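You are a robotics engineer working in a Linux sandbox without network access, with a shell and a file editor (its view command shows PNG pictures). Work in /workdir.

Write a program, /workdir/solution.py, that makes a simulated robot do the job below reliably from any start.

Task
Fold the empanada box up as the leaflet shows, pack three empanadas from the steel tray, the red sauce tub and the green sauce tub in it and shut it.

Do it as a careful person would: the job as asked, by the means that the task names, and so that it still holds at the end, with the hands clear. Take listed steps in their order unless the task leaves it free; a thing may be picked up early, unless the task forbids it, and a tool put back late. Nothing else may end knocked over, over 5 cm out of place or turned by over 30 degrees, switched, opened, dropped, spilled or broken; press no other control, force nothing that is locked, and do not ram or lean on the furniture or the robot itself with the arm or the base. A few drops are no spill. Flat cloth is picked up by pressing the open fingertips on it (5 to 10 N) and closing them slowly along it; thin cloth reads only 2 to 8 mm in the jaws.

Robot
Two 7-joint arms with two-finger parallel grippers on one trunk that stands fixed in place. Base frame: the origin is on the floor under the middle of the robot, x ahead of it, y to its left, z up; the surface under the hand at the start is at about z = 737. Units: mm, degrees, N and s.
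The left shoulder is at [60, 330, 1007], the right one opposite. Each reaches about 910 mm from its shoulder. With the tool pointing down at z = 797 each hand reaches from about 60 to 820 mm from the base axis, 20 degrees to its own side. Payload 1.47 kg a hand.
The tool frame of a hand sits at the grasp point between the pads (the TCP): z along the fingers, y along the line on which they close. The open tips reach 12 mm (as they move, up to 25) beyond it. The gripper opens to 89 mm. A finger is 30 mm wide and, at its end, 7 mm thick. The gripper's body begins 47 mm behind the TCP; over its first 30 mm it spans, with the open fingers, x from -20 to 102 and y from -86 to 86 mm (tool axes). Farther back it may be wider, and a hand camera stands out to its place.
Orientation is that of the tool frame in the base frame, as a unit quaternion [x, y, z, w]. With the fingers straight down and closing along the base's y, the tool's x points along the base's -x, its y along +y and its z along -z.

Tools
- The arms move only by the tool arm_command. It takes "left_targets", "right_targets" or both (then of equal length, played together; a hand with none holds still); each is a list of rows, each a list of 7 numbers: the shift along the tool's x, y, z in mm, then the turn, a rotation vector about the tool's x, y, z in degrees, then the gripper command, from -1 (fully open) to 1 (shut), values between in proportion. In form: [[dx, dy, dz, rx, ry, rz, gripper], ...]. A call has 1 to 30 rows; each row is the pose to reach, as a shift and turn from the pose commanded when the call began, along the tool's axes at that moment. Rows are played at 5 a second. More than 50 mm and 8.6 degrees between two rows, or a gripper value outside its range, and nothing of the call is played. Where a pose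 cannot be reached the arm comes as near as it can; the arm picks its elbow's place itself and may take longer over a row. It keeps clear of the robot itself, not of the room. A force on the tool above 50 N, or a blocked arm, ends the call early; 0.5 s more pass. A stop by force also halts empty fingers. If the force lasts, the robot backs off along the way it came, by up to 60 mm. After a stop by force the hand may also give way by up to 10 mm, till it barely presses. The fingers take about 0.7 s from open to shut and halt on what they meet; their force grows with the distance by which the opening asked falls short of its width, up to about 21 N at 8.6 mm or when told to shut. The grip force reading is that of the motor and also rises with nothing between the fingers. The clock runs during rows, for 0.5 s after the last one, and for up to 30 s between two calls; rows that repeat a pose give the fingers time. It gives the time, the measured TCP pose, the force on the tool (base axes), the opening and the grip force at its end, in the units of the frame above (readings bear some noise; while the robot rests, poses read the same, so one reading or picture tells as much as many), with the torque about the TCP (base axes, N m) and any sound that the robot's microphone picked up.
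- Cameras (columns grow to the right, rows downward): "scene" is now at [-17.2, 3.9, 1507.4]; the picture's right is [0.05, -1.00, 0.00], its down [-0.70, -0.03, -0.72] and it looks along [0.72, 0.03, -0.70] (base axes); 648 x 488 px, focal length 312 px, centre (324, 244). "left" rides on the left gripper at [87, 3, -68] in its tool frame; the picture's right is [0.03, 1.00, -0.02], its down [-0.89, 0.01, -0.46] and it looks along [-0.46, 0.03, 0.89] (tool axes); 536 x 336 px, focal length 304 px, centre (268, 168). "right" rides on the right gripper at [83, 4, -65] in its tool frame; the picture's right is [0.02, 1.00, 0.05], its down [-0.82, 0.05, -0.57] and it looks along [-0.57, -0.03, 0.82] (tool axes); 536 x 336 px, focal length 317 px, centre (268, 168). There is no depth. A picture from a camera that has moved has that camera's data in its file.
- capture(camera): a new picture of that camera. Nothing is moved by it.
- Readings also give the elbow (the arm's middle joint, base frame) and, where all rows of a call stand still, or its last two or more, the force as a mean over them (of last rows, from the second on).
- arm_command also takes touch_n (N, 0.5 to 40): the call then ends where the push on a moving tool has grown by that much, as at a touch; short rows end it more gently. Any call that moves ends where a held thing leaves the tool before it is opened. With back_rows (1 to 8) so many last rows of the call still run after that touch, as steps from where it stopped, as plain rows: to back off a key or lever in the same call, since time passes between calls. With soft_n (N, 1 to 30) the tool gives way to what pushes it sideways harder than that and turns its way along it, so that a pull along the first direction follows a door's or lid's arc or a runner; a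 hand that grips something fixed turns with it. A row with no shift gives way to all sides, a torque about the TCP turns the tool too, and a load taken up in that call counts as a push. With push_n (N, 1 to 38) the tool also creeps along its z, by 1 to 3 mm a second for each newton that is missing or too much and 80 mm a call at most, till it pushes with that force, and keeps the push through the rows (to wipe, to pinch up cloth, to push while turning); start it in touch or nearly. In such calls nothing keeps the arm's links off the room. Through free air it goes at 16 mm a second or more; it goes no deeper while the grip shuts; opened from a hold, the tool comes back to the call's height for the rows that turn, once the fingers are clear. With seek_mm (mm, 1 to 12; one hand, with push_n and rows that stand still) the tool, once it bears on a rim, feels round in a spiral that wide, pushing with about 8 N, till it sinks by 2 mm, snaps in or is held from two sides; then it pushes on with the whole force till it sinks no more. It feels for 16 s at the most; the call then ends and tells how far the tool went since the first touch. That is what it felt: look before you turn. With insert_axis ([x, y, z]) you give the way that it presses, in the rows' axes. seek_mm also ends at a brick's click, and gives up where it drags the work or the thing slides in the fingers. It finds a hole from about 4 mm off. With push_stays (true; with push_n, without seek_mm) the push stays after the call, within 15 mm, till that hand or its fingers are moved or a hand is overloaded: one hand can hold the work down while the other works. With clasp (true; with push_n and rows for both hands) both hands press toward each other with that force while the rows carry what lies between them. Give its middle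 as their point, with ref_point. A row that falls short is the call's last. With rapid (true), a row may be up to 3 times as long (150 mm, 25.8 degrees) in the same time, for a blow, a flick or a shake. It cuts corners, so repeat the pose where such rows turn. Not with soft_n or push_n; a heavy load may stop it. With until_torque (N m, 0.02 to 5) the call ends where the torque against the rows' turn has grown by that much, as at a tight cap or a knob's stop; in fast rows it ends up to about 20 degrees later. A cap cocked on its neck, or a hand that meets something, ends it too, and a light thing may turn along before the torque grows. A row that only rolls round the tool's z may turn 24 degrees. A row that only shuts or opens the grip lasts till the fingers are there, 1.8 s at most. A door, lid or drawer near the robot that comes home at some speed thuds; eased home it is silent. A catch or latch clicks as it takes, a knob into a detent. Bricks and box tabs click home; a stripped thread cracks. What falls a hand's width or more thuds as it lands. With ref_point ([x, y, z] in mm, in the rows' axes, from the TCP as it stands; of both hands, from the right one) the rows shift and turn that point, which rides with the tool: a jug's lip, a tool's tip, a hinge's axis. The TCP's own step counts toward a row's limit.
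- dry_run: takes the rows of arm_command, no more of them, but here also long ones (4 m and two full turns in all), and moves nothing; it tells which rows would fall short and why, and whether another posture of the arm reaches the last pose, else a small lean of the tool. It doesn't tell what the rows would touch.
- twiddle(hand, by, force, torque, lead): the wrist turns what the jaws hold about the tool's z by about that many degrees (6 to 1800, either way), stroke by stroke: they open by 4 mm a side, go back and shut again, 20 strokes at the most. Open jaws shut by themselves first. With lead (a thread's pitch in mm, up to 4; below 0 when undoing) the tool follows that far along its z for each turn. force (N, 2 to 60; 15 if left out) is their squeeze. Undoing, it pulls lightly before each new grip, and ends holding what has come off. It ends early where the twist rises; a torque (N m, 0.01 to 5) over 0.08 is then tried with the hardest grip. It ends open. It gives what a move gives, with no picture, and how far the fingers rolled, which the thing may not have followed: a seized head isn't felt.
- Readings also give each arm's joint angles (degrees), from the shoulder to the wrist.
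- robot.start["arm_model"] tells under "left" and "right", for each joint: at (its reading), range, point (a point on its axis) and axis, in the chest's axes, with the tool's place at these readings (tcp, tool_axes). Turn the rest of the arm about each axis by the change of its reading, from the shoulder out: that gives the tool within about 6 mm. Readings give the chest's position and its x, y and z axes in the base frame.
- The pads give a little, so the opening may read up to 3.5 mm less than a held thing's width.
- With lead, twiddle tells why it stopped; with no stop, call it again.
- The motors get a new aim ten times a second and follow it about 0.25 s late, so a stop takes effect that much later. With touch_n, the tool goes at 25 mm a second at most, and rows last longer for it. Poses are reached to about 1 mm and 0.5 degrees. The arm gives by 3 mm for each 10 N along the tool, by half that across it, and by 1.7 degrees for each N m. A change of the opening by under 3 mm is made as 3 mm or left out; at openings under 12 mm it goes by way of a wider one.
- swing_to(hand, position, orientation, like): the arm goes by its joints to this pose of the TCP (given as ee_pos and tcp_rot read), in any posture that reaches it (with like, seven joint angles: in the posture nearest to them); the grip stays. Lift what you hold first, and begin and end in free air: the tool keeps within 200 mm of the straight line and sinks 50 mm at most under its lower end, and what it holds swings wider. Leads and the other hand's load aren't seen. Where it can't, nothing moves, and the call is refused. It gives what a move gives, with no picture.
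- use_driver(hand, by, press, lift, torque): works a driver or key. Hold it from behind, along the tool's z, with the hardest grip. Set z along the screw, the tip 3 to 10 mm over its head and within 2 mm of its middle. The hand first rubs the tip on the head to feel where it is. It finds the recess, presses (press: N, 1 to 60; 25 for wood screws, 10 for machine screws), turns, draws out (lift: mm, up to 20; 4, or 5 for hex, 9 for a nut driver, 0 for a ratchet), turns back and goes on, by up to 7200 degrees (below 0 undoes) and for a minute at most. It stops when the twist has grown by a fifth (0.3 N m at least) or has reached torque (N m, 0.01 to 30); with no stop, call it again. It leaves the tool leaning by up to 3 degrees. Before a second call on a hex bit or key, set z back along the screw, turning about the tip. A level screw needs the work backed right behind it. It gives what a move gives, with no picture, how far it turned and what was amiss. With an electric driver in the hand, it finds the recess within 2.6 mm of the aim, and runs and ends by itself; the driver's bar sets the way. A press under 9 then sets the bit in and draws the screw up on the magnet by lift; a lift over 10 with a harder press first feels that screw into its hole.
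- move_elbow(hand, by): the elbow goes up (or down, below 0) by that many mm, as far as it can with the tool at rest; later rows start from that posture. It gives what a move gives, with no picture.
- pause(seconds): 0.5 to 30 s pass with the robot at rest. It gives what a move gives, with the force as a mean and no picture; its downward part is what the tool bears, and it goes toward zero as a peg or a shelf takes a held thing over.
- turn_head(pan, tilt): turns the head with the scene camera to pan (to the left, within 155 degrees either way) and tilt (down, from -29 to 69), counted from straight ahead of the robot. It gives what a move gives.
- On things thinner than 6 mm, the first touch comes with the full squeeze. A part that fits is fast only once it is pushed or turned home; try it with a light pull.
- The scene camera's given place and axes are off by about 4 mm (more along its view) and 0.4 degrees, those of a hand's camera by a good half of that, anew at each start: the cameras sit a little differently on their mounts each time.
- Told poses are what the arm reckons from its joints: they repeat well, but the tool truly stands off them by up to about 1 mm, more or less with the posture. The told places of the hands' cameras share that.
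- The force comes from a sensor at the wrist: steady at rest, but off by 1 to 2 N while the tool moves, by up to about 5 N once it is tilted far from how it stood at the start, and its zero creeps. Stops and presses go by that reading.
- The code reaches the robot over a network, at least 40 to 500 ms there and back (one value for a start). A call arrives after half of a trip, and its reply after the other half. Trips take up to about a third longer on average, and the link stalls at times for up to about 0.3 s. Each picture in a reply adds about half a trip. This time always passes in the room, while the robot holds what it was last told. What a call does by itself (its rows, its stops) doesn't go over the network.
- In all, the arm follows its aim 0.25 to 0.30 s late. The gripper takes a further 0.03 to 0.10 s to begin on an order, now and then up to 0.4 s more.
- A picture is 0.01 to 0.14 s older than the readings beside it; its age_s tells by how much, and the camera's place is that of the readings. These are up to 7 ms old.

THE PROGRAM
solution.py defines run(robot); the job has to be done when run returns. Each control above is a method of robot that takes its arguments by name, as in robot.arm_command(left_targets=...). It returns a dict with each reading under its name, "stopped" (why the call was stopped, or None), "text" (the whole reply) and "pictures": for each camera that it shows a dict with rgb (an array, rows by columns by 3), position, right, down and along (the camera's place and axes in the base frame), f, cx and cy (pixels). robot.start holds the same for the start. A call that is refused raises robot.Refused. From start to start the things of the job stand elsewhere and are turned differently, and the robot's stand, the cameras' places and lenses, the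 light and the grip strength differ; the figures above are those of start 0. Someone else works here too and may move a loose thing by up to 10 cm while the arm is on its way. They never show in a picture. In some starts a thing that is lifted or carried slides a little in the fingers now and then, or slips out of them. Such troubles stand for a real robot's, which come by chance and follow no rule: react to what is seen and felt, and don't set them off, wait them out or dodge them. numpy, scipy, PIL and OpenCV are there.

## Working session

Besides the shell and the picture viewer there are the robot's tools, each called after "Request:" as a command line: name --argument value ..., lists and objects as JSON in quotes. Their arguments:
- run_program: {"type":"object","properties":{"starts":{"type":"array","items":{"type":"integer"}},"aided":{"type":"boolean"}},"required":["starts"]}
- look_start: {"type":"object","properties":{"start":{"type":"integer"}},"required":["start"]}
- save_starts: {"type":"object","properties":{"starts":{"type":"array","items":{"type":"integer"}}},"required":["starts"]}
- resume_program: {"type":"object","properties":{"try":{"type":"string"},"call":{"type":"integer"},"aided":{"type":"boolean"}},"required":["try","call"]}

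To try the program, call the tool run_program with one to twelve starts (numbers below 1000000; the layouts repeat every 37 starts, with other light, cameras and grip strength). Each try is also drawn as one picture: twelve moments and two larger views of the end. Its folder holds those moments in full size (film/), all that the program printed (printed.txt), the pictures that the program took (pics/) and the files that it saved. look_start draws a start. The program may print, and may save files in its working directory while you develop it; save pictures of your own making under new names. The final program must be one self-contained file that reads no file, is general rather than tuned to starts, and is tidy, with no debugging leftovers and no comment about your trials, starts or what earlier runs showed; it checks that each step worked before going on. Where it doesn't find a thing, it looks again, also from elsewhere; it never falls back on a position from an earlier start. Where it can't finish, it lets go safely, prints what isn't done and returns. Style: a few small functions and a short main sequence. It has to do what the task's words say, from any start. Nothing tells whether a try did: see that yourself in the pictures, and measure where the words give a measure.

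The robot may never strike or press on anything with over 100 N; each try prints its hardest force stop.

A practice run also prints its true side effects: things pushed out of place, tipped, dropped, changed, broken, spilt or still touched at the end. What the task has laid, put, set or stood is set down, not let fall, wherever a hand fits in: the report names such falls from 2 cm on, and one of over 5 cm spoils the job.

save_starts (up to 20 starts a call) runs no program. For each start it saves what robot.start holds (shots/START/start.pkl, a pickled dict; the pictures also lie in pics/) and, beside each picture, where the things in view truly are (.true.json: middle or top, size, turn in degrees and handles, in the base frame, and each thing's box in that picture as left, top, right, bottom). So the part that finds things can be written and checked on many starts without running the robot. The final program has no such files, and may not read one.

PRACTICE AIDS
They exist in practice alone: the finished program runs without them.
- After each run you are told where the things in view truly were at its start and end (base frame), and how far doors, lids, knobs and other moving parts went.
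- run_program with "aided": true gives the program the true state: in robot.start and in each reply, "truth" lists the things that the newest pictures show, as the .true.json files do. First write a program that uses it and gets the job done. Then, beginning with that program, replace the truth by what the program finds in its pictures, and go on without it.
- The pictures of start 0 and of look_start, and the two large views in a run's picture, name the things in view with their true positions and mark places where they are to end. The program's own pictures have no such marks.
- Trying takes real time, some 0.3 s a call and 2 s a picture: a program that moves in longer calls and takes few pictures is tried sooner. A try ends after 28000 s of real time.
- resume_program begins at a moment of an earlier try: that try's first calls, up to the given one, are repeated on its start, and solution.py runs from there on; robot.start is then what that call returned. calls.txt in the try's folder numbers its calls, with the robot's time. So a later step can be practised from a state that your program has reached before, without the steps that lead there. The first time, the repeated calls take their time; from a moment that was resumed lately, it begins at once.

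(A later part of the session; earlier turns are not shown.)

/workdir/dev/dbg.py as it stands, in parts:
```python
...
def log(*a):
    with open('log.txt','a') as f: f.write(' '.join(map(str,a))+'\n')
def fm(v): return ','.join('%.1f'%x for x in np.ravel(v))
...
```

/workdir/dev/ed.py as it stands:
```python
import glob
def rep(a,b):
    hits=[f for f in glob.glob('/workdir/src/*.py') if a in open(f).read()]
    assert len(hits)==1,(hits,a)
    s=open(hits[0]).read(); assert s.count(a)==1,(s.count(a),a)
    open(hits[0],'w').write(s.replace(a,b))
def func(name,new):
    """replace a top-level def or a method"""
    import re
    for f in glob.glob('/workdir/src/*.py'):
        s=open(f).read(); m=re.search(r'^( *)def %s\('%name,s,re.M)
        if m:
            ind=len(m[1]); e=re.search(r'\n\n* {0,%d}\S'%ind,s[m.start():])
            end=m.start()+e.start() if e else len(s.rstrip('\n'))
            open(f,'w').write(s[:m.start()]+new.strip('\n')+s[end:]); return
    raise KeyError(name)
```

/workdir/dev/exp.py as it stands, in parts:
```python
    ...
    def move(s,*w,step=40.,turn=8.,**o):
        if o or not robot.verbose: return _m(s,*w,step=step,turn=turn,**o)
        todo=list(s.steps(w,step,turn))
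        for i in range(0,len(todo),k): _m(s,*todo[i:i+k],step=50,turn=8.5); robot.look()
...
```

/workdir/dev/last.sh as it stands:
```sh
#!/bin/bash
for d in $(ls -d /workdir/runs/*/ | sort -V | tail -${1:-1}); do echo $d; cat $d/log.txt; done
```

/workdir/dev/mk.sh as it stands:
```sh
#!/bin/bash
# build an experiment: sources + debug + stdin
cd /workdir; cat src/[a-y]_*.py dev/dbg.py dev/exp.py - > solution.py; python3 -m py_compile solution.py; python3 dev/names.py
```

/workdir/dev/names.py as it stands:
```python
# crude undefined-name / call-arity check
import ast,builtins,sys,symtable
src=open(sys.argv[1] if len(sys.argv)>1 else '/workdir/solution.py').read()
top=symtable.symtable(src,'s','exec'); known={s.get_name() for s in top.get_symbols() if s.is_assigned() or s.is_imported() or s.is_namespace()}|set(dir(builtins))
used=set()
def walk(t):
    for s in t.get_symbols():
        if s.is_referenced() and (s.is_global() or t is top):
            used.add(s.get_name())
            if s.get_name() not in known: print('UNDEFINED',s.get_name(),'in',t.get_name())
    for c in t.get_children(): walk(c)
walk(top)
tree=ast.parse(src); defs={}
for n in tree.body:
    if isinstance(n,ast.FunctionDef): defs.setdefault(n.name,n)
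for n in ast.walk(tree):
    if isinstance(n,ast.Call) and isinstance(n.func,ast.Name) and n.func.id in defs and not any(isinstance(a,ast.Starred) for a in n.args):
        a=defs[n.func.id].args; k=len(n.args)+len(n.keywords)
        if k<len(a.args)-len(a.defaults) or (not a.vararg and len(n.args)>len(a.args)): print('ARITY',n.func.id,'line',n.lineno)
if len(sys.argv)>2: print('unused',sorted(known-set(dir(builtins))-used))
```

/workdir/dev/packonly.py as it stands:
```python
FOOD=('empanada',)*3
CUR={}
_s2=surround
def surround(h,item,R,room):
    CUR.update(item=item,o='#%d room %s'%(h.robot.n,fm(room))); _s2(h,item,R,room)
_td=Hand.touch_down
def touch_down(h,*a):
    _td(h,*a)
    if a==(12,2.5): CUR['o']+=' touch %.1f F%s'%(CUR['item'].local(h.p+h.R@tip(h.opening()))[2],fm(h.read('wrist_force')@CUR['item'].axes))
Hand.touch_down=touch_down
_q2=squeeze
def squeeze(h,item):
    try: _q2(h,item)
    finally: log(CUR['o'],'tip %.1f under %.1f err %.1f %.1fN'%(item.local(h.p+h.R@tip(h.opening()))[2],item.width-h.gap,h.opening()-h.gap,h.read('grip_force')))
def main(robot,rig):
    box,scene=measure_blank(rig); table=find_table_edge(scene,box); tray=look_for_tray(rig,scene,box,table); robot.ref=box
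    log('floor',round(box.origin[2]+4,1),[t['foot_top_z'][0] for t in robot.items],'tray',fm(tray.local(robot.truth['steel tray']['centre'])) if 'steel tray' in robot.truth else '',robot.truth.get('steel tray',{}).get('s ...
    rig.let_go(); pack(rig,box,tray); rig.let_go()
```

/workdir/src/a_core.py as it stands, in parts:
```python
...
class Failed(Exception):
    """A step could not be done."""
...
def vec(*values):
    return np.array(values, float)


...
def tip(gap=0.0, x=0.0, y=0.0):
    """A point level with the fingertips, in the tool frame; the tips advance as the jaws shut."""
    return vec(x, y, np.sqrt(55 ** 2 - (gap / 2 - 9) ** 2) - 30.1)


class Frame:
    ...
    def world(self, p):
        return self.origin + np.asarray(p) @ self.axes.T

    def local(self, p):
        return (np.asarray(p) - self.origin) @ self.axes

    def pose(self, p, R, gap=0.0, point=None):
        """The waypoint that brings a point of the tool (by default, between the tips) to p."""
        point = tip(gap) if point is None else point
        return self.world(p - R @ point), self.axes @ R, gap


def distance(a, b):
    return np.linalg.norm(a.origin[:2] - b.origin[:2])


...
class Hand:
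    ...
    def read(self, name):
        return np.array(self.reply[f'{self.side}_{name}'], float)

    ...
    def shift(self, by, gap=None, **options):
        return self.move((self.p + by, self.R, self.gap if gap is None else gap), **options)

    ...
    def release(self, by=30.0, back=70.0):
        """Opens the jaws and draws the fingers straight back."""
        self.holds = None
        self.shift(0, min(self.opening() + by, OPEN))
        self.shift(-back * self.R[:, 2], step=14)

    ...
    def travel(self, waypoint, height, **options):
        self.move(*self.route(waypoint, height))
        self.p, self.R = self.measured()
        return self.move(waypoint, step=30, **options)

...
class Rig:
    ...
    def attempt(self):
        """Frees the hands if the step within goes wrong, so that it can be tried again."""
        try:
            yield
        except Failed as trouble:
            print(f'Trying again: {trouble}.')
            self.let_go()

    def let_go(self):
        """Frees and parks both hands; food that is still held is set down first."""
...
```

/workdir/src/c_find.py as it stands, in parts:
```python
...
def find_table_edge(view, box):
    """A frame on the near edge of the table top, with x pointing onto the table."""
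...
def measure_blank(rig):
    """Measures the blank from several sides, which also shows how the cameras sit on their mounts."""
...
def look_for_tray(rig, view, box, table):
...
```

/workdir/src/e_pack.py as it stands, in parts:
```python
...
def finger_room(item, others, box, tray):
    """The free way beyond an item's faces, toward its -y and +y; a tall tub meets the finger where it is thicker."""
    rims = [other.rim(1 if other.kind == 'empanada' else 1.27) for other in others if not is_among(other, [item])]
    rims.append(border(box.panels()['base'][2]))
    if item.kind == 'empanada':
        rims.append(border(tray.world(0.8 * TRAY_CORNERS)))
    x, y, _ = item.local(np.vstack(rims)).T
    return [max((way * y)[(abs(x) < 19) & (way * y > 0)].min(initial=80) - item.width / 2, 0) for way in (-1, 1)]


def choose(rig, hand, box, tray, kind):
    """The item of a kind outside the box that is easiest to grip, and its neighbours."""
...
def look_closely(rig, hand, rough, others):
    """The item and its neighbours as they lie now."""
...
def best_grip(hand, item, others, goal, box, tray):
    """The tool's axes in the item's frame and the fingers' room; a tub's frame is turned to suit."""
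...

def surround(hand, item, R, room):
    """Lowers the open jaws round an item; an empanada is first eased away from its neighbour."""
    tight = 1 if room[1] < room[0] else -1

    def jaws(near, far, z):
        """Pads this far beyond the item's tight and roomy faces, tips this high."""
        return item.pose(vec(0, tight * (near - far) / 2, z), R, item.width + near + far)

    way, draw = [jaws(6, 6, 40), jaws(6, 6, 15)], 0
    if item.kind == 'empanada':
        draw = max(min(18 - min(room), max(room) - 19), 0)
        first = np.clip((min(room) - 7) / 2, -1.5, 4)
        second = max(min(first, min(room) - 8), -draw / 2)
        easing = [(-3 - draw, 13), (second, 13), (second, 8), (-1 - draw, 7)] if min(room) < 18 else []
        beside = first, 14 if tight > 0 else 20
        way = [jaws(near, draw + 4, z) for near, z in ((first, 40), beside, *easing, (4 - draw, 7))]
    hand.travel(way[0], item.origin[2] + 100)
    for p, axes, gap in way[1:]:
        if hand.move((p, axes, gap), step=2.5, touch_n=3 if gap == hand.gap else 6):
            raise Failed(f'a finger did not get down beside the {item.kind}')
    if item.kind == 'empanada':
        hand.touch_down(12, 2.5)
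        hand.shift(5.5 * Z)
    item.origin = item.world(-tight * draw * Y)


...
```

```bash
cd /workdir && dev/last.sh 4 | grep -v "survey q" | cut -c1-140
```

```text
/workdir/runs/088_start76/
floor 734.5 [734.0, 734.0, 734.0, 734.0, 734.0] tray -2.6,3.4,-1.5 [168.0, 273.0, 12.0]
#55 room 14.6,19.8 touch 0.1 F0.2,-0.1,1.0 tip 3.5 under 4.0 err 1.6 5.6N
#87 room 12.0,52.5 touch 0.2 F0.3,0.1,0.6 tip 3.6 under 4.0 err 1.3 2.7N
#102 SHORT right bring_over>set_down>set_down>travel aim [525. 172. 831.] off [  3. -30.   0.] 18.0 J [ 34.  81.  76.  19. -66. 105. -39.] w
PRINT the right hand could not go on: it fell short.
#106 SHORT right attempt>let_go>release>shift aim [543. 148. 830.] off [ -9.  -5. -33.] 0.0 J [ 33.  82.  67.  22. -58. 100. -40.] wrist 734
#111 SHORT right __exit__>attempt>let_go>park aim [ 422. -392. 1072.] off [ 108.  534. -232.] 98.0 J [ 34.  78.  63.  21. -53. 103. -40.] wr
#123 room 6.7,40.0 touch 0.2 F-0.3,-0.4,0.8 tip 3.8 under 4.0 err 1.6 4.1N
#137 SHORT right bring_over>set_down>set_down>travel aim [524. 172. 831.] off [ 0. -8.  1.] 8.0 J [ 35.  80.  74.  21. -66. 102. -49.] wrist
PRINT the right hand could not go on: it fell short.
#141 SHORT right attempt>let_go>release>shift aim [537. 168. 830.] off [ -6.  -2. -25.] 1.0 J [ 38.  80.  51.  19. -45.  96. -53.] wrist 732
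#146 SHORT right __exit__>attempt>let_go>park aim [ 422. -387. 1072.] off [ 107.  552. -248.] 107.0 J [ 36.  77.  51.  23. -43.  96. -52.] w
#158 room 16.0,47.1 touch 0.2 F-0.3,-0.3,1.6 tip 3.6 under 4.0 err 1.5 2.9N
#172 SHORT right bring_over>set_down>set_down>travel aim [525. 173. 831.] off [-0. -4.  0.] 7.0 J [ 34.  81.  78.  24. -69. 101. -50.] wrist
PRINT the right hand could not go on: it fell short.
#176 SHORT right attempt>let_go>release>shift aim [534. 174. 831.] off [ -6.  -3. -27.] 0.0 J [ 34.  83.  76.  23. -68.  98. -51.] wrist 730
#181 SHORT right __exit__>attempt>let_go>park aim [ 421. -386. 1072.] off [ 106.  556. -227.] 109.0 J [ 37.  78.  60.  20. -53.  99. -54.] w
315 #201 r -49.8,-27.9,28.1 F -0.4,0.6,0.8 g53 row 2 (right hand): the held thing left the tool; the commanded  box(558,212,731)y21 t0
#193 room 18.7,44.3 touch 0.1 F-0.4,-0.4,1.4 tip 3.2 under 5.4 err 1.7 5.9N
#206 SHORT right bring_over>set_down>set_down>travel aim [524. 173. 831.] off [-1. -2.  0.] 6.0 J [ 35.  81.  79.  22. -71. 102. -51.] wrist
PRINT the right hand could not go on: it fell short.
#210 SHORT right attempt>let_go>release>shift aim [533. 175. 831.] off [ -6.  -3. -27.] 0.0 J [ 34.  83.  76.  22. -69.  98. -52.] wrist 730
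#215 SHORT right __exit__>attempt>let_go>park aim [ 421. -385. 1072.] off [ 104.  556. -227.] 110.0 J [ 34.  79.  75.  23. -66. 101. -52.] w
#216 SHORT right survey>survey>hover>travel aim [539. 190. 968.] off [-16. -21. -96.] 66.0 J [ 34.  76.  73.  23. -63. 102. -51.] wrist 645
#219 SHORT right food_in_box>food_under>hover>travel aim [539. 191. 968.] off [-18. -24. -69.] 66.0 J [ 34.  73.  69.  23. -59. 103. -51.] w
#223 room 18.1,47.3 touch -0.0 F-0.4,-0.5,1.5 tip 3.5 under 4.0 err 1.3 4.1N
#238 SHORT right set_down>set_down>release>shift aim [537. 176. 821.] off [ -9.  -4. -47.] 0.0 J [ 36.  82.  54.  24. -48.  92. -55.] wrist 
PRINT the right hand could not go on: it fell short.
#240 SHORT right attempt>let_go>release>shift aim [539. 176. 843.] off [-10.  -4. -56.] 0.0 J [ 37.  82.  53.  21. -47.  94. -56.] wrist 736
#245 SHORT right __exit__>attempt>let_go>park aim [ 421. -385. 1072.] off [ 105.  556. -239.] 111.0 J [ 37.  76.  48.  24. -41.  95. -56.] w
#257 room 22.7,43.2 touch 0.1 F-0.2,-0.3,1.6 tip 3.5 under 4.0 err 1.1 3.6N
#267 SHORT right bring_over>set_down>set_down>travel aim [524. 172. 831.] off [-0. -1. -1.] 6.0 J [ 32.  80.  78.  28. -69. 100. -51.] wrist
PRINT the right hand could not go on: it fell short.
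#276 SHORT right __exit__>attempt>let_go>park aim [ 415. -419. 1081.] off [ 112.  591. -220.] 118.0 J [ 36.  76.  64.  21. -56. 100. -55.] w
#288 room 20.0,46.5 touch 0.3 F-0.3,-0.4,1.7 tip 3.6 under 4.0 err 1.3 5.0N
#298 SHORT right bring_over>set_down>set_down>travel aim [523. 173. 831.] off [-1. -1.  0.] 6.0 J [ 31.  80.  78.  29. -70. 100. -50.] wrist
PRINT the right hand could not go on: it fell short.
#302 SHORT right attempt>let_go>release>shift aim [532. 175. 830.] off [ -5.  -2. -20.] 0.0 J [ 36.  82.  74.  21. -68.  99. -54.] wrist 728
#307 SHORT right __exit__>attempt>let_go>park aim [ 414. -420. 1081.] off [ 112.  590. -241.] 118.0 J [ 34.  79.  73.  23. -65. 100. -54.] w
#319 room 18.4,47.2 touch 0.2 F-0.3,-0.8,2.0 tip 3.8 under 4.0 err 1.3 2.6N
#330 SHORT right bring_over>set_down>set_down>travel aim [525. 173. 831.] off [-3. -1. -1.] 6.0 J [ 34.  81.  77.  24. -69. 101. -52.] wrist
PRINT the right hand could not go on: it fell short.
#334 SHORT right attempt>let_go>release>shift aim [532. 176. 830.] off [ -6.  -4. -27.] 0.0 J [ 36.  83.  73.  21. -66.  98. -54.] wrist 730
#339 SHORT right __exit__>attempt>let_go>park aim [ 421. -385. 1072.] off [ 103.  556. -228.] 111.0 J [ 35.  79.  73.  23. -65. 101. -54.] w
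544 #359 r -50.0,-25.9,28.1 F -0.2,0.2,1.5 g52 row 2 (right hand): the held thing left the tool; the commanded  
545 #360 r -50.0,-25.9,28.3 F -0.4,0.1,1.4 g52 row 1 (right hand): the held thing left the tool; the commanded  
#351 room 18.0,48.1 touch 0.1 F-0.3,-0.5,2.2 tip 3.6 under 5.4 err 1.4 4.0N
#369 SHORT right set_down>set_down>release>shift aim [537. 175. 821.] off [ -9.  -4. -47.] 0.0 J [ 35.  84.  67.  22. -61.  95. -55.] wrist 
PRINT the right hand could not go on: it fell short.
#371 SHORT right attempt>let_go>release>shift aim [539. 175. 843.] off [-10.  -5. -48.] 1.0 J [ 35.  82.  63.  23. -57.  95. -55.] wrist 737
#376 SHORT right __exit__>attempt>let_go>park aim [ 421. -386. 1072.] off [ 106.  555. -232.] 111.0 J [ 36.  77.  59.  23. -51.  98. -55.] w
#388 room 23.1,44.0 touch 0.0 F-0.2,-0.8,1.9 tip 3.6 under 4.0 err 1.4 4.6N
#398 SHORT right bring_over>set_down>set_down>travel aim [523. 173. 831.] off [-0. -1. -0.] 6.0 J [ 33.  81.  78.  26. -70. 100. -51.] wrist
PRINT the right hand could not go on: it fell short.
#402 SHORT right attempt>let_go>release>shift aim [534. 175. 830.] off [ -6.  -2. -23.] 0.0 J [ 36.  83.  74.  21. -67.  98. -54.] wrist 730
#407 SHORT right __exit__>attempt>let_go>park aim [ 414. -420. 1081.] off [ 112.  592. -243.] 118.0 J [ 36.  80.  71.  21. -64. 100. -54.] w
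#419 room 20.3,46.7 touch 0.0 F0.0,-0.9,2.3 tip 3.7 under 4.0 err 1.7 2.9N
#429 SHORT right bring_over>set_down>set_down>travel aim [524. 172. 831.] off [-1. -2. -1.] 6.0 J [ 30.  80.  79.  31. -70. 100. -49.] wrist
PRINT the right hand could not go on: it fell short.
#433 SHORT right attempt>let_go>release>shift aim [533. 174. 830.] off [ -5.  -2. -20.] 0.0 J [ 35.  82.  75.  22. -68.  98. -53.] wrist 728
#438 SHORT right __exit__>attempt>let_go>park aim [ 414. -420. 1081.] off [ 113.  590. -232.] 117.0 J [ 35.  79.  78.  22. -69. 102. -53.] w
#450 room 20.3,46.9 touch -0.1 F-0.1,-0.6,2.5 tip 3.5 under 4.0 err 1.5 4.7N
#465 SHORT right set_down>set_down>release>shift aim [536. 175. 821.] off [ -9.  -4. -48.] 0.0 J [ 36.  84.  66.  21. -60.  95. -55.] wrist 
PRINT the right hand could not go on: it fell short.
#467 SHORT right attempt>let_go>release>shift aim [538. 175. 842.] off [-10.  -4. -54.] 0.0 J [ 38.  83.  57.  19. -51.  95. -57.] wrist 737
#472 SHORT right __exit__>attempt>let_go>park aim [ 421. -386. 1072.] off [ 105.  555. -250.] 111.0 J [ 38.  78.  51.  20. -44.  96. -57.] w
#484 room 22.2,45.0 touch -0.1 F-0.2,-0.2,2.3 tip 3.5 under 4.0 err 1.6 3.4N
#494 SHORT right bring_over>set_down>set_down>travel aim [525. 171. 831.] off [-0. -0. -0.] 6.0 J [ 33.  81.  78.  26. -70. 100. -51.] wrist
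PRINT the right hand could not go on: it fell short.
#498 SHORT right attempt>let_go>release>shift aim [534. 175. 831.] off [ -4.  -4. -27.] 0.0 J [ 35.  83.  74.  22. -68.  98. -53.] wrist 730
#503 SHORT right __exit__>attempt>let_go>park aim [ 421. -385. 1072.] off [ 106.  555. -238.] 111.0 J [ 35.  80.  74.  22. -67. 100. -53.] w
#515 room 20.5,46.2 touch 0.0 F-0.2,-0.4,2.0 tip 3.6 under 4.0 err 1.6 3.7N
#525 SHORT right bring_over>set_down>set_down>travel aim [523. 172. 831.] off [-0. -1. -0.] 6.0 J [ 34.  81.  78.  24. -70. 101. -52.] wrist
PRINT the right hand could not go on: it fell short.
#529 SHORT right attempt>let_go>release>shift aim [533. 176. 830.] off [ -6.  -3. -32.] 0.0 J [ 35.  83.  74.  22. -68.  98. -53.] wrist 730
#534 SHORT right __exit__>attempt>let_go>park aim [ 421. -385. 1072.] off [ 105.  556. -242.] 110.0 J [ 35.  80.  74.  22. -66. 100. -53.] w
#535 FAIL main:1561 > pack:1346 Failed('the box still lacks: empanada')
left [ 388.  559. 1117.] J [-138.   33.  125.  106.  -27.   95.   25.] F [-1.1 -1.   0.3]
right [ 388. -560. 1117.] J [-100.   72.  133.  100.  -59.  126.   53.] F [-0.3  0.1  1.5]
806 #538 look end 
pinches 6N (-2) 3N 4N 3N 6N 4N 4N 5N 3N 4N 5N 3N 5N 3N 4N
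/workdir/runs/088_start77/
floor 737.7 [738.0, 738.0, 738.0, 738.0, 738.0] tray -12.8,-1.4,-2.7 [182.0, 262.0, 11.0]
#59 SHORT left surround>surround>surround>travel aim [ 507. -247.  798.] off [-3.  4. 30.] 2.0 J [-121.  -73.  152.   28.   27.   81.   40.]
#57 take empanada room 18.5,12.2 tip 2.5,-4.1,70.1  0.0,0.0,0.1
PRINT the left hand could not go on: it fell short.
#63 SHORT left attempt>let_go>release>shift aim [ 503. -243.  898.] off [ -1.   1. -35.] 0.0 J [-123.  -73.  154.   21.   24.   87.   41.] w
#64 SHORT left __exit__>attempt>let_go>park aim [ 420.  331. 1100.] off [  80. -571. -217.] 30.0 J [-123.  -68.  160.   25.   18.   86.   42
#82 SHORT left surround>surround>surround>travel aim [ 507. -247.  798.] off [-3.  3. 27.] 2.0 J [-121.  -76.  143.   22.   36.   84.   39.]
#80 take empanada room 18.7,12.5 tip 3.3,-3.6,67.5  -0.4,-0.4,0.4
PRINT the left hand could not go on: it fell short.
#86 SHORT left attempt>let_go>release>shift aim [ 503. -243.  896.] off [  0.   1. -44.] 0.0 J [-122.  -75.  145.   21.   34.   87.   40.] w
#87 SHORT left __exit__>attempt>let_go>park aim [ 426.  292. 1097.] off [  76. -532. -234.] 28.0 J [-121.  -73.  145.   22.   33.   87.   39
#105 SHORT left surround>surround>surround>travel aim [ 507. -247.  798.] off [-3.  3. 20.] 2.0 J [-124.  -73.  165.   27.   14.   80.   43.
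#103 take empanada room 18.7,12.4 tip 3.5,-3.2,60.3  0.0,0.1,0.4
PRINT the left hand could not go on: it fell short.
#109 SHORT left attempt>let_go>release>shift aim [ 503. -243.  889.] off [ -1.   1. -35.] 0.0 J [-125.  -72.  165.   23.   14.   85.   44.] 
#110 SHORT left __exit__>attempt>let_go>park aim [ 426.  292. 1097.] off [  75. -533. -233.] 27.0 J [-125.  -68.  170.   28.    9.   83.   4
#128 SHORT left surround>surround>surround>travel aim [ 507. -247.  798.] off [-2.  3. 30.] 3.0 J [-120.  -77.  140.   22.   38.   85.   39.
#126 take empanada room 18.2,12.9 tip 1.4,-3.3,69.9  -0.2,-0.2,0.4
PRINT the left hand could not go on: it fell short.
#132 SHORT left attempt>let_go>release>shift aim [ 504. -243.  898.] off [  0.   1. -44.] 0.0 J [-120.  -74.  142.   23.   36.   86.   39.] 
#133 SHORT left __exit__>attempt>let_go>park aim [ 426.  292. 1097.] off [  77. -532. -232.] 28.0 J [-121.  -74.  143.   21.   35.   88.   3
#151 SHORT left surround>surround>surround>travel aim [ 507. -247.  798.] off [-2.  4. 19.] 2.0 J [-121.  -76.  147.   24.   32.   83.   40.
#149 take empanada room 18.2,12.9 tip 2.3,-4.3,59.5  0.0,0.2,0.0
PRINT the left hand could not go on: it fell short.
#155 SHORT left attempt>let_go>release>shift aim [ 504. -242.  888.] off [ -2.   1. -42.] 0.0 J [-124.  -76.  156.   17.   23.   87.   43.] 
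#156 SHORT left __exit__>attempt>let_go>park aim [ 426.  293. 1097.] off [  75. -533. -235.] 27.0 J [-123.  -72.  157.   23.   21.   86.   4
#174 SHORT left surround>surround>surround>travel aim [ 507. -247.  798.] off [-2.  3. 29.] 2.0 J [-122.  -78.  142.   19.   37.   86.   40.
#172 take empanada room 18.3,12.2 tip 2.4,-3.4,68.7  -0.5,0.0,0.8
PRINT the left hand could not go on: it fell short.
#178 SHORT left attempt>let_go>release>shift aim [ 503. -243.  897.] off [  0.   1. -47.] 0.0 J [-121.  -73.  149.   25.   30.   85.   40.] 
#179 SHORT left __exit__>attempt>let_go>park aim [ 426.  292. 1097.] off [  76. -533. -233.] 28.0 J [-123.  -71.  157.   24.   21.   85.   4
#197 SHORT left surround>surround>surround>travel aim [ 507. -247.  798.] off [-3.  3. 28.] 2.0 J [-121.  -77.  143.   22.   36.   85.   40.
#195 take empanada room 18.6,12.6 tip 2.7,-3.5,67.7  -0.2,0.2,0.3
PRINT the left hand could not go on: it fell short.
#201 SHORT left attempt>let_go>release>shift aim [ 503. -243.  896.] off [ -1.   2. -42.] 0.0 J [-121.  -75.  142.   21.   36.   88.   40.] 
#202 SHORT left __exit__>attempt>let_go>park aim [ 426.  293. 1097.] off [  76. -533. -228.] 27.0 J [-121.  -72.  146.   23.   32.   87.   4
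#220 SHORT left surround>surround>surround>travel aim [ 507. -247.  798.] off [-3.  3. 31.] 2.0 J [-121.  -74.  150.   26.   29.   82.   40.
#218 take empanada room 18.4,12.5 tip 2.8,-3.4,70.8  0.1,0.4,0.3
PRINT the left hand could not go on: it fell short.
#224 SHORT left attempt>let_go>release>shift aim [ 503. -243.  899.] off [ -1.   1. -43.] 0.0 J [-124.  -71.  164.   25.   14.   84.   43.] 
#225 SHORT left __exit__>attempt>let_go>park aim [ 426.  292. 1097.] off [  75. -533. -230.] 28.0 J [-125.  -68.  169.   27.   10.   84.   4
#243 SHORT left surround>surround>surround>travel aim [ 507. -247.  798.] off [-2.  4. 27.] 2.0 J [-121.  -77.  142.   21.   36.   85.   40.
#241 take empanada room 18.3,12.9 tip 2.2,-3.7,66.8  0.0,0.1,0.1
PRINT the left hand could not go on: it fell short.
#247 SHORT left attempt>let_go>release>shift aim [ 504. -243.  895.] off [ -1.   1. -47.] 0.0 J [-123.  -71.  158.   26.   21.   83.   42.] 
#248 SHORT left __exit__>attempt>let_go>park aim [ 426.  292. 1097.] off [  76. -533. -238.] 27.0 J [-123.  -72.  159.   24.   19.   85.   4
#266 SHORT left surround>surround>surround>travel aim [ 507. -247.  798.] off [-2.  4. 21.] 2.0 J [-121.  -76.  146.   23.   32.   83.   40.
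#264 take empanada room 18.3,13.0 tip 2.3,-4.1,61.3  -0.6,0.0,0.9
PRINT the left hand could not go on: it fell short.
#270 SHORT left attempt>let_go>release>shift aim [ 504. -242.  890.] off [ -1.   1. -36.] 0.0 J [-122.  -74.  148.   22.   30.   86.   41.] 
#271 SHORT left __exit__>attempt>let_go>park aim [ 426.  293. 1097.] off [  76. -533. -232.] 28.0 J [-122.  -72.  148.   22.   30.   87.   4
#289 SHORT left surround>surround>surround>travel aim [ 507. -247.  798.] off [-2.  3. 29.] 2.0 J [-121.  -75.  146.   24.   33.   84.   39.
#287 take empanada room 18.7,12.6 tip 2.2,-3.7,68.6  -0.1,-0.3,0.3
PRINT the left hand could not go on: it fell short.
#293 SHORT left attempt>let_go>release>shift aim [ 503. -243.  897.] off [ -1.   0. -44.] 0.0 J [-122.  -74.  148.   22.   30.   86.   40.] 
#294 SHORT left __exit__>attempt>let_go>park aim [ 426.  292. 1097.] off [  76. -533. -234.] 28.0 J [-123.  -69.  160.   27.   19.   84.   4
#312 SHORT left surround>surround>surround>travel aim [ 507. -247.  798.] off [-2.  3. 29.] 2.0 J [-120.  -76.  142.   24.   37.   84.   39.
#310 take empanada room 18.3,13.0 tip 2.2,-3.1,69.2  0.1,0.0,0.3
PRINT the left hand could not go on: it fell short.
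#316 SHORT left attempt>let_go>release>shift aim [ 503. -243.  898.] off [  0.   1. -46.] 0.0 J [-121.  -74.  142.   22.   36.   87.   39.] 
#317 SHORT left __exit__>attempt>let_go>park aim [ 426.  292. 1097.] off [  77. -533. -232.] 28.0 J [-123.  -74.  147.   18.   31.   88.   4
#335 SHORT left surround>surround>surround>travel aim [ 507. -247.  798.] off [-2.  2. 20.] 2.0 J [-121.  -77.  142.   22.   37.   84.   40.
#333 take empanada room 18.4,12.1 tip 2.2,-2.7,59.7  -0.1,-0.3,0.0
PRINT the left hand could not go on: it fell short.
#339 SHORT left attempt>let_go>release>shift aim [ 504. -244.  888.] off [ -1.   1. -28.] 0.0 J [-123.  -75.  148.   19.   31.   88.   41.] 
#340 SHORT left __exit__>attempt>let_go>park aim [ 420.  330. 1100.] off [  82. -571. -230.] 29.0 J [-123.  -74.  147.   19.   31.   89.   4
#358 SHORT left surround>surround>surround>travel aim [ 507. -247.  798.] off [-3.  3. 29.] 2.0 J [-121.  -76.  144.   23.   35.   84.   39.
#356 take empanada room 18.2,12.2 tip 3.2,-3.6,68.6  0.0,-0.1,0.0
PRINT the left hand could not go on: it fell short.
#362 SHORT left attempt>let_go>release>shift aim [ 502. -243.  897.] off [ -1.   2. -35.] 0.0 J [-124.  -69.  164.   27.   14.   84.   43.] 
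#363 SHORT left __exit__>attempt>let_go>park aim [ 420.  331. 1100.] off [  80. -571. -224.] 30.0 J [-125.  -71.  165.   21.   14.   87.   4
#381 SHORT left surround>surround>surround>travel aim [ 507. -247.  798.] off [-2.  3. 20.] 2.0 J [-121.  -76.  147.   23.   32.   83.   40.
#379 take empanada room 18.2,13.1 tip 1.7,-2.8,60.1  0.4,-0.2,0.0
PRINT the left hand could not go on: it fell short.
#385 SHORT left attempt>let_go>release>shift aim [ 504. -243.  888.] off [ -0.   2. -42.] 0.0 J [-126.  -76.  164.   17.   15.   87.   44.] 
#386 SHORT left __exit__>attempt>let_go>park aim [ 426.  293. 1097.] off [  76. -532. -229.] 27.0 J [-125.  -71.  164.   23.   15.   86.   4
#389 FAIL main:1561 > pack:1346 Failed('the box still lacks: empanada')
left [ 388.  559. 1117.] J [-138.   33.  125.  106.  -27.   94.   25.] F [0.2 0.3 0.1]
right [ 388. -559. 1117.] J [-110.   62.  127.  102.  -50.  115.   46.] F [ 0.   0.9 -0.8]
539 #392 look end box(611,234,735)y-7 t0
pinches
/workdir/runs/088_start94/
#4 SHORT right main>measure_blank>look_for_blank>park aim [ 391. -541. 1110.] off [ 20. 103. -40.] 78.0 J [ 124. -101.  -24.  110.  -73.  15
floor 737.0 [738.0, 738.0, 737.0, 739.0, 739.0] tray 4.9,3.4,-1.0 [170.0, 297.0, 12.0]
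#53 room 48.6,13.3 touch 1.1 F0.5,-0.9,3.6 tip 5.5 under 4.0 err 1.1 2.8N
#85 room 15.4,52.7 touch 2.1 F-0.4,0.6,1.9 tip 5.4 under 5.4 err 2.0 4.7N
#118 SHORT right look_closely>food_under>hover>travel aim [ 337. -346.  857.] off [15. 16. 27.] 3.0 J [-168.   54.  156.  180.  -37.   28.  
#119 take empanada room 52.3,0.0 tip -1.3,-15.1,7.7 row 2 ( -1.2,-0.7,5.4
PRINT a finger did not get down beside the empanada.
#145 SHORT right look_closely>food_under>hover>travel aim [ 351. -336.  857.] off [ 7.  8. 16.] 1.0 J [-168.   48.  155.  180.  -39.   22.  
#146 room 52.7,0.0 touch 1.4 F-0.0,0.4,1.2 tip 4.9 under 4.0 err 1.4 2.8N
278 #159 r -265.3,-351.2,66.0 F 0.1,-0.4,-0.1 g50 row 4 (right hand): the held thing left the tool; the commanded  box(482,110,734)y28 t0
PRINT the right hand could not go on: stopped in row 4 (right hand): the held thi
#180 room 52.8,7.2 touch 1.5 F-0.2,0.1,0.4 tip 5.0 under 4.0 err 1.0 3.6N
pinches 3N (-5) 5N (-4) 3N 4N (-1)
/workdir/runs/088_start97/
floor 742.2 [742.0, 742.0, 742.0, 742.0, 742.0] tray -2.6,-0.7,-2.2 [171.0, 271.0, 12.0]
#56 room 27.1,30.9 touch 0.3 F-0.2,0.0,0.1 tip 4.0 under 4.0 err 2.1 3.2N
#85 room 18.2,54.4 touch 0.2 F0.0,-0.1,0.0 tip 3.9 under 4.0 err 1.7 3.2N
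#114 room 2.4,54.6 touch 0.2 F0.1,0.1,0.0 tip 4.0 under 4.0 err 2.1 3.8N
pinches 3N (-2) 3N (-2) 4N (-2)
```

```bash
cd /workdir && sed '/^def main/,$d' dev/packonly.py > dev/rimtest.py && cat >> dev/rimtest.py <<'E'
def main(robot,rig):
    box,scene=measure_blank(rig); table=find_table_edge(scene,box); tray=look_for_tray(rig,scene,box,table); robot.ref=box
    rig.let_go(); h=rig.right
    _,items=choose(rig,h,box,tray,'empanada')
    rough=max([i for i in items if i.kind=='empanada'],key=lambda i:distance(i,tray))
    for _ in range(3):
        with rig.attempt():
            item,others=look_closely(rig,h,rough,items); log('moved',fm(rough.local(item.origin)[:2]),round(item.yaw-rough.yaw)); rough=deepcopy(item)
            R,room=best_grip(h,item,others,item,box,tray); surround(h,item,R,room); robot.capture(camera='right')
            t=min(robot.items,key=lambda i:np.linalg.norm(i['centre']-item.origin)); log(' true',fm(item.local(t['centre'])),t['tilt'])
            squeeze(h,item); robot.capture(camera='right'); h.shift(35*Z,step=9); h.shift(25*Z); h.shift(-50*Z,step=10); h.touch_down(20,2); h.release(6,60)
    rig.let_go()
E
dev/mk.sh < dev/rimtest.py
```

```text
(no output)
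```

Request:
run_program --starts '[76,77]' --aided true

```text
start 76: the program ran to its end; ended at 224 s after 151 calls; force stops 0; side effects: none; picture: runs/089_start76/film.png
truly, at the start (base frame, mm): empanada box middle [558.0, 212.0, 731.0], turned 21.0 degrees; empanada middle [563.0, -126.0, 748.0], turned 109.0 degrees; empanada box inside top [558.0, 213.0, 732.0], turned 21.0 degrees; empanada middle [628.0, -108.0, 748.0], turned -67.0 degrees; empanada middle [507.0, -171.0, 748.0], turned 137.0 degrees; sauce tub middle [457.0, -228.0, 750.0], turned -146.0 degrees; sauce tub middle [433.0, -132.0, 750.0], turned 95.0 degrees; steel tray middle [535.0, -134.0, 737.0], turned -67.0 degrees; empanada box left side middle [441.0, 167.0, 731.0], turned to 0.0 degrees (shut 90.0, open 0.0); empanada box left back ear middle [397.0, 282.0, 731.0], turned to 0.0 degrees (shut 90.0, open 0.0); empanada box left front ear middle [485.0, 54.0, 731.0], turned to -0.0 degrees (shut 90.0, open 0.0); empanada box back wall middle [513.0, 329.0, 731.0], turned to -0.0 degrees (shut 90.0, open 0.0); empanada box front wall middle [604.0, 95.0, 731.0], turned to -0.0 degrees (shut 90.0, open 0.0); empanada box inner wall middle [626.0, 36.0, 731.0], turned to -0.0 degrees (shut 90.0, open 0.0); empanada box left lid wing middle [359.0, 405.0, 731.0], turned to 0.0 degrees (shut 90.0, open 0.0); empanada box wall top middle [615.0, 65.0, 731.0], turned to -0.0 degrees (shut 90.0, open 0.0)
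truly, at the end (base frame, mm): empanada box middle [558.0, 212.0, 731.0], turned 21.0 degrees; empanada middle [562.0, -126.0, 748.0], turned 108.0 degrees; empanada box inside top [557.0, 213.0, 732.0], turned 21.0 degrees; empanada middle [626.0, -110.0, 748.0], turned -77.0 degrees; empanada middle [507.0, -171.0, 748.0], turned 137.0 degrees; sauce tub middle [457.0, -228.0, 750.0], turned -146.0 degrees; sauce tub middle [434.0, -132.0, 750.0], turned 95.0 degrees; empanada box lid flap middle [425.0, 553.0, 731.0], turned to 0.0 degrees (shut 90.0, open 0.0); empanada box lid middle [468.0, 443.0, 731.0], turned to 0.0 degrees (shut 90.0, open 0.0); empanada box left lid wing middle [358.0, 404.0, 731.0], turned to 0.0 degrees (shut 90.0, open 0.0); empanada box right lid wing middle [575.0, 489.0, 731.0], turned to 0.0 degrees (shut 90.0, open 0.0)
truly, parts that move: empanada box left side turns from 90 (shut) to 0 (open) degrees: 0 at the start, 0 to 0 on the way, 0 at the end; empanada box left back ear turns from 90 (shut) to 0 (open) degrees: 0 at the start, 0 to 0 on the way, 0 at the end; empanada box left front ear turns from 90 (shut) to 0 (open) degrees: -0 at the start, -0 to -0 on the way, 0 at the end; empanada box back wall turns from 90 (shut) to 0 (open) degrees: -0 at the start, -0 to -0 on the way, -0 at the end; empanada box front wall turns from 90 (shut) to 0 (open) degrees: -0 at the start, -0 to -0 on the way, 0 at the end; empanada box inner wall turns from 90 (shut) to 0 (open) degrees: -0 at the start, -0 to -0 on the way, -0 at the end; empanada box left lid wing turns from 90 (shut) to 0 (open) degrees: 0 at the start, 0 to 0 on the way, 0 at the end; empanada box wall top turns from 90 (shut) to 0 (open) degrees: -0 at the start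, -0 to -0 on the way, -0 at the end

start 77: the program ran to its end; ended at 219 s after 139 calls; force stops 0; side effects: none; picture: runs/089_start77/film.png
truly, at the start (base frame, mm): empanada box middle [612.0, 233.0, 735.0], turned -7.0 degrees; empanada middle [523.0, -111.0, 753.0], turned -6.0 degrees; empanada box inside top [612.0, 235.0, 736.0], turned -7.0 degrees; empanada middle [506.0, -247.0, 753.0], turned 175.0 degrees; empanada middle [529.0, -177.0, 753.0], turned -175.0 degrees; sauce tub middle [587.0, -59.0, 753.0], turned -43.0 degrees; sauce tub middle [502.0, -42.0, 753.0], turned 96.0 degrees; steel tray middle [522.0, -155.0, 739.0], turned 172.0 degrees; empanada box left front ear middle [453.0, 125.0, 735.0], turned to -0.0 degrees (shut 90.0, open 0.0); empanada box left side middle [469.0, 252.0, 735.0], turned to 0.0 degrees (shut 90.0, open 0.0); empanada box front wall middle [596.0, 108.0, 735.0], turned to -0.0 degrees (shut 90.0, open 0.0); empanada box inner wall middle [588.0, 47.0, 735.0], turned to -0.0 degrees (shut 90.0, open 0.0); empanada box wall top middle [592.0, 77.0, 735.0], turned to -0.0 degrees (shut 90.0, open 0.0); empanada box left back ear middle [486.0, 376.0, 735.0], turned to 0.0 degrees (shut 90.0, open 0.0); empanada box back wall middle [628.0, 359.0, 735.0], turned to -0.0 degrees (shut 90.0, open 0.0)
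truly, at the end (base frame, mm): empanada box middle [612.0, 233.0, 735.0], turned -7.0 degrees; empanada middle [507.0, -244.0, 753.0], turned 176.0 degrees; empanada box inside top [612.0, 235.0, 736.0], turned -7.0 degrees; empanada middle [530.0, -176.0, 753.0], turned -175.0 degrees; sauce tub middle [587.0, -59.0, 753.0], turned -43.0 degrees; sauce tub middle [502.0, -42.0, 753.0], turned 96.0 degrees; empanada middle [523.0, -111.0, 753.0], turned -6.0 degrees; empanada box left lid wing middle [510.0, 503.0, 735.0], turned to 0.0 degrees (shut 90.0, open 0.0); empanada box left back ear middle [485.0, 376.0, 735.0], turned to 0.0 degrees (shut 90.0, open 0.0)
truly, parts that move: empanada box left front ear turns from 90 (shut) to 0 (open) degrees: -0 at the start, -0 to -0 on the way, 0 at the end; empanada box left side turns from 90 (shut) to 0 (open) degrees: 0 at the start, 0 to 0 on the way, 0 at the end; empanada box front wall turns from 90 (shut) to 0 (open) degrees: -0 at the start, -0 to -0 on the way, 0 at the end; empanada box inner wall turns from 90 (shut) to 0 (open) degrees: -0 at the start, -0 to -0 on the way, 0 at the end; empanada box wall top turns from 90 (shut) to 0 (open) degrees: -0 at the start, -0 to -0 on the way, 0 at the end; empanada box left back ear turns from 90 (shut) to 0 (open) degrees: 0 at the start, 0 to 0 on the way, 0 at the end; empanada box back wall turns from 90 (shut) to 0 (open) degrees: -0 at the start, -0 to -0 on the way, -0 at the end; empanada box left lid wing turns from 90 (shut) to 0 (open) degrees: 0 at the start, 0 to 0 on the way, 0 at the end
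```

```bash
cd /workdir && dev/last.sh 2 | grep -v "survey q" | cut -c1-120 | head -40
```

```text
/workdir/runs/089_start76/
moved 0.4,-0.2 0
 true -0.1,-0.6,13.6 0
#47 room 11.0,0.0 touch 7.0 F0.4,-1.1,2.4 tip 10.0 under 6.8 err 1.5 2.8N
115 #66 r -49.3,-324.9,67.6 F -0.1,0.0,0.7 g48 row 4 (right hand): the held thing left the tool; the commanded  box(558,
PRINT the right hand could not go on: stopped in row 4 (right hand): the held thi
moved 0.2,-0.9 -9
 true 0.7,-0.0,13.6 0
161 #100 r -49.5,-324.5,38.8 F -0.5,0.3,2.6 g46 row 2 (right hand): the held thing left the tool; the commanded  
#77 room 12.0,0.0 touch 8.0 F0.2,-1.1,1.8 tip 10.5 under 11.0 err 1.6 3.3N
162 #103 r -49.9,-324.3,59.7 F 0.0,0.3,0.2 g44 row 3 (right hand): the held thing left the tool; the commanded  
PRINT the right hand could not go on: stopped in row 3 (right hand): the held thi
moved 0.8,-0.8 0
 true -0.4,-0.2,13.6 1
#114 room 12.5,1.0 touch 7.6 F-0.2,-1.0,2.3 tip 10.6 under 8.2 err 1.3 4.2N
206 #135 r -51.1,-325.3,59.3 F -0.1,0.6,0.2 g43 row 3 (right hand): the held thing left the tool; the commanded  
PRINT the right hand could not go on: stopped in row 3 (right hand): the held thi
pinches 3N 3N 4N
/workdir/runs/089_start77/
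moved -0.0,-0.4 0
 true 0.8,-1.3,15.2 0
116 #65 r -43.7,-490.0,36.5 F -0.2,0.5,-0.8 g50 row 2 (right hand): the held thing left the tool; the commanded  box(612
#50 room 18.3,12.8 touch 7.4 F0.6,1.4,1.1 tip 10.5 under 8.2 err 1.4 2.7N
124 #72 r -43.1,-489.9,56.9 F -0.5,0.4,-0.1 g45 row 3 (right hand): the held thing left the tool; the commanded  
PRINT the right hand could not go on: stopped in row 3 (right hand): the held thi
moved -1.2,-0.7 0
 true 1.2,-2.7,15.2 0
#83 room 17.7,14.3 touch 6.8 F0.2,-0.5,1.0 tip 10.2 under 5.4 err 1.3 2.9N
163 #100 r -41.9,-489.1,57.3 F -0.2,0.3,-0.3 g45 row 3 (right hand): the held thing left the tool; the commanded  
PRINT the right hand could not go on: stopped in row 3 (right hand): the held thi
moved -0.1,-1.8 0
 true 1.3,-0.9,15.2 0
#111 room 16.2,15.9 touch 0.7 F0.3,0.0,-0.2 tip 4.4 under 4.0 err 1.6 3.3N
pinches 3N 3N 3N
```

```bash
cd /workdir && python3 - <<'E'
exec(open('dev/ed.py').read())
func('surround','''
def feel_way(hand, item, *waypoints):
    """Moves slowly among the food, and gives up at a touch."""
    for p, R, gap in waypoints:
        if hand.move((p, R, gap), step=2.5, touch_n=3 if gap == hand.gap else 6):
            raise Failed(f'a finger did not get down beside the {item.kind}')


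def surround_tub(hand, item, R):
    above, around = [item.pose(z * Z, R, item.width + 12) for z in (40, 15)]
    hand.travel(above, item.origin[2] + 100)
    feel_way(hand, item, around)


def surround_empanada(hand, item, R, room):
    """Eases an empanada away from its nearest neighbour and brings the fingertips round it, just off the tray."""
    tight = 1 if room[1] < room[0] else -1
    draw = max(min(18 - min(room), max(room) - 19), 0)
    first = np.clip((min(room) - 7) / 2, -1.5, 4)
    second = max(min(first, min(room) - 8), -draw / 2)
    easing = [(-3 - draw, 13), (second, 13), (second, 8), (-1 - draw, 7)] if min(room) < 18 else []

    def jaws(near, z, far=draw + 4):
        """Pads this far beyond the tight and the roomy face, tips this high."""
        return item.pose(vec(0, tight * (near - far) / 2, z), R, item.width + near + far)

    hand.travel(jaws(first, 40), item.origin[2] + 100)
    feel_way(hand, item, jaws(first, 14 if tight > 0 else 20), *[jaws(*at) for at in easing])
    for near, z, far in ((4, 7, 4), (-1, 8.5, 2), (-6, 8.5, 7)):
        feel_way(hand, item, jaws(near - draw, z, far + draw))
        hand.touch_down(15, 2.5)
        if item.local(hand.p + hand.R @ tip(hand.gap))[2] < 4:
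            hand.shift(tip(item.width - 4) - tip(hand.gap) + 3.5 * Z)
            item.origin = item.world(tight * (min(near, 0) - draw) * Y)
            return
    raise Failed('the fingertips did not reach the tray')
''')
rep("""    surround(hand, item, R, room)
    squeeze""","""    if item.kind == 'empanada':
        surround_empanada(hand, item, R, room)
    else:
        surround_tub(hand, item, R)
    squeeze""")
E
sed -i 's/\bsurround\b/surround_empanada/g' dev/dbg.py dev/rimtest.py dev/packonly.py; grep -n "surround" dev/exp.py | head -3; dev/mk.sh < dev/rimtest.py
```

```text
30:_surround=surround
31:def surround(right,item,R,room):
34:    try: _surround(right,item,R,room)
```

Request:
run_program --starts '[76,77]' --aided true

```text
start 76: the program crashed; ended at 0 s after 0 calls; force stops 0; side effects: none; picture: runs/090_start76/film.png
truly, at the start (base frame, mm): empanada box middle [558.0, 212.0, 731.0], turned 21.0 degrees; empanada middle [563.0, -126.0, 748.0], turned 109.0 degrees; empanada box inside top [558.0, 213.0, 732.0], turned 21.0 degrees; empanada middle [628.0, -108.0, 748.0], turned -67.0 degrees; empanada middle [507.0, -171.0, 748.0], turned 137.0 degrees; sauce tub middle [457.0, -228.0, 750.0], turned -146.0 degrees; sauce tub middle [433.0, -132.0, 750.0], turned 95.0 degrees; steel tray middle [535.0, -134.0, 737.0], turned -67.0 degrees; empanada box left side middle [441.0, 167.0, 731.0], turned to 0.0 degrees (shut 90.0, open 0.0); empanada box left back ear middle [397.0, 282.0, 731.0], turned to 0.0 degrees (shut 90.0, open 0.0); empanada box left front ear middle [485.0, 54.0, 731.0], turned to -0.0 degrees (shut 90.0, open 0.0); empanada box back wall middle [513.0, 329.0, 731.0], turned to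 -0.0 degrees (shut 90.0, open 0.0); empanada box front wall middle [604.0, 95.0, 731.0], turned to -0.0 degrees (shut 90.0, open 0.0); empanada box inner wall middle [626.0, 36.0, 731.0], turned to -0.0 degrees (shut 90.0, open 0.0); empanada box left lid wing middle [359.0, 405.0, 731.0], turned to 0.0 degrees (shut 90.0, open 0.0); empanada box wall top middle [615.0, 65.0, 731.0], turned to -0.0 degrees (shut 90.0, open 0.0)
truly, at the end (base frame, mm): empanada box middle [558.0, 212.0, 731.0], turned 21.0 degrees; empanada middle [563.0, -126.0, 748.0], turned 109.0 degrees; empanada box inside top [558.0, 213.0, 732.0], turned 21.0 degrees; empanada middle [628.0, -108.0, 748.0], turned -67.0 degrees; empanada middle [507.0, -171.0, 748.0], turned 137.0 degrees; sauce tub middle [457.0, -228.0, 750.0], turned -146.0 degrees; sauce tub middle [433.0, -132.0, 750.0], turned 95.0 degrees; steel tray middle [535.0, -134.0, 737.0], turned -67.0 degrees; empanada box left side middle [441.0, 167.0, 731.0], turned to 0.0 degrees (shut 90.0, open 0.0); empanada box left back ear middle [397.0, 282.0, 731.0], turned to 0.0 degrees (shut 90.0, open 0.0); empanada box left front ear middle [485.0, 54.0, 731.0], turned to -0.0 degrees (shut 90.0, open 0.0); empanada box back wall middle [513.0, 329.0, 731.0], turned to -0.0 degrees (shut 90.0, open 0.0); empanada box front wall middle [604.0, 95.0, 731.0], turned to -0.0 degrees (shut 90.0, open 0.0); empanada box inner wall middle [626.0, 36.0, 731.0], turned to -0.0 degrees (shut 90.0, open 0.0); empanada box left lid wing middle [359.0, 405.0, 731.0], turned to 0.0 degrees (shut 90.0, open 0.0); empanada box wall top middle [615.0, 65.0, 731.0], turned to -0.0 degrees (shut 90.0, open 0.0)
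truly, parts that move: empanada box left side turns from 90 (shut) to 0 (open) degrees: 0 at the start, 0 to 0 on the way, 0 at the end; empanada box left back ear turns from 90 (shut) to 0 (open) degrees: 0 at the start, 0 to 0 on the way, 0 at the end; empanada box left front ear turns from 90 (shut) to 0 (open) degrees: -0 at the start, -0 to -0 on the way, -0 at the end; empanada box back wall turns from 90 (shut) to 0 (open) degrees: -0 at the start, -0 to -0 on the way, -0 at the end; empanada box front wall turns from 90 (shut) to 0 (open) degrees: -0 at the start, -0 to -0 on the way, -0 at the end; empanada box inner wall turns from 90 (shut) to 0 (open) degrees: -0 at the start, -0 to -0 on the way, -0 at the end; empanada box left lid wing turns from 90 (shut) to 0 (open) degrees: 0 at the start, 0 to 0 on the way, 0 at the end; empanada box wall top turns from 90 (shut) to 0 (open) degrees: -0 at the start, -0 to -0 on the way, -0 at the end
Traceback (most recent call last):
  File "solution.py", line 1514, in <module>
    _surround=surround
              ^^^^^^^^
NameError: name 'surround' is not defined

start 77: the program crashed; ended at 0 s after 0 calls; force stops 0; side effects: none; picture: runs/090_start77/film.png
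truly, at the start (base frame, mm): empanada box middle [612.0, 233.0, 735.0], turned -7.0 degrees; empanada middle [523.0, -111.0, 753.0], turned -6.0 degrees; empanada box inside top [612.0, 235.0, 736.0], turned -7.0 degrees; empanada middle [506.0, -247.0, 753.0], turned 175.0 degrees; empanada middle [529.0, -177.0, 753.0], turned -175.0 degrees; sauce tub middle [587.0, -59.0, 753.0], turned -43.0 degrees; sauce tub middle [502.0, -42.0, 753.0], turned 96.0 degrees; steel tray middle [522.0, -155.0, 739.0], turned 172.0 degrees; empanada box left front ear middle [453.0, 125.0, 735.0], turned to -0.0 degrees (shut 90.0, open 0.0); empanada box left side middle [469.0, 252.0, 735.0], turned to 0.0 degrees (shut 90.0, open 0.0); empanada box front wall middle [596.0, 108.0, 735.0], turned to -0.0 degrees (shut 90.0, open 0.0); empanada box inner wall middle [588.0, 47.0, 735.0], turned to -0.0 degrees (shut 90.0, open 0.0); empanada box wall top middle [592.0, 77.0, 735.0], turned to -0.0 degrees (shut 90.0, open 0.0); empanada box left back ear middle [486.0, 376.0, 735.0], turned to 0.0 degrees (shut 90.0, open 0.0); empanada box back wall middle [628.0, 359.0, 735.0], turned to -0.0 degrees (shut 90.0, open 0.0)
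truly, at the end (base frame, mm): empanada box middle [612.0, 233.0, 735.0], turned -7.0 degrees; empanada middle [523.0, -111.0, 753.0], turned -6.0 degrees; empanada box inside top [612.0, 235.0, 736.0], turned -7.0 degrees; empanada middle [506.0, -247.0, 753.0], turned 175.0 degrees; empanada middle [529.0, -177.0, 753.0], turned -175.0 degrees; sauce tub middle [587.0, -59.0, 753.0], turned -43.0 degrees; sauce tub middle [502.0, -42.0, 753.0], turned 96.0 degrees; steel tray middle [522.0, -155.0, 739.0], turned 172.0 degrees; empanada box left front ear middle [453.0, 125.0, 735.0], turned to -0.0 degrees (shut 90.0, open 0.0); empanada box left side middle [469.0, 252.0, 735.0], turned to 0.0 degrees (shut 90.0, open 0.0); empanada box front wall middle [596.0, 108.0, 735.0], turned to -0.0 degrees (shut 90.0, open 0.0); empanada box inner wall middle [588.0, 47.0, 735.0], turned to -0.0 degrees (shut 90.0, open 0.0); empanada box wall top middle [592.0, 77.0, 735.0], turned to -0.0 degrees (shut 90.0, open 0.0); empanada box left back ear middle [486.0, 376.0, 735.0], turned to 0.0 degrees (shut 90.0, open 0.0); empanada box back wall middle [628.0, 359.0, 735.0], turned to -0.0 degrees (shut 90.0, open 0.0)
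truly, parts that move: empanada box left front ear turns from 90 (shut) to 0 (open) degrees: -0 at the start, -0 to -0 on the way, -0 at the end; empanada box left side turns from 90 (shut) to 0 (open) degrees: 0 at the start, 0 to 0 on the way, 0 at the end; empanada box front wall turns from 90 (shut) to 0 (open) degrees: -0 at the start, -0 to -0 on the way, -0 at the end; empanada box inner wall turns from 90 (shut) to 0 (open) degrees: -0 at the start, -0 to -0 on the way, -0 at the end; empanada box wall top turns from 90 (shut) to 0 (open) degrees: -0 at the start, -0 to -0 on the way, -0 at the end; empanada box left back ear turns from 90 (shut) to 0 (open) degrees: 0 at the start, 0 to 0 on the way, 0 at the end; empanada box back wall turns from 90 (shut) to 0 (open) degrees: -0 at the start, -0 to -0 on the way, -0 at the end
Traceback (most recent call last):
  File "solution.py", line 1514, in <module>
    _surround=surround
              ^^^^^^^^
NameError: name 'surround' is not defined
```

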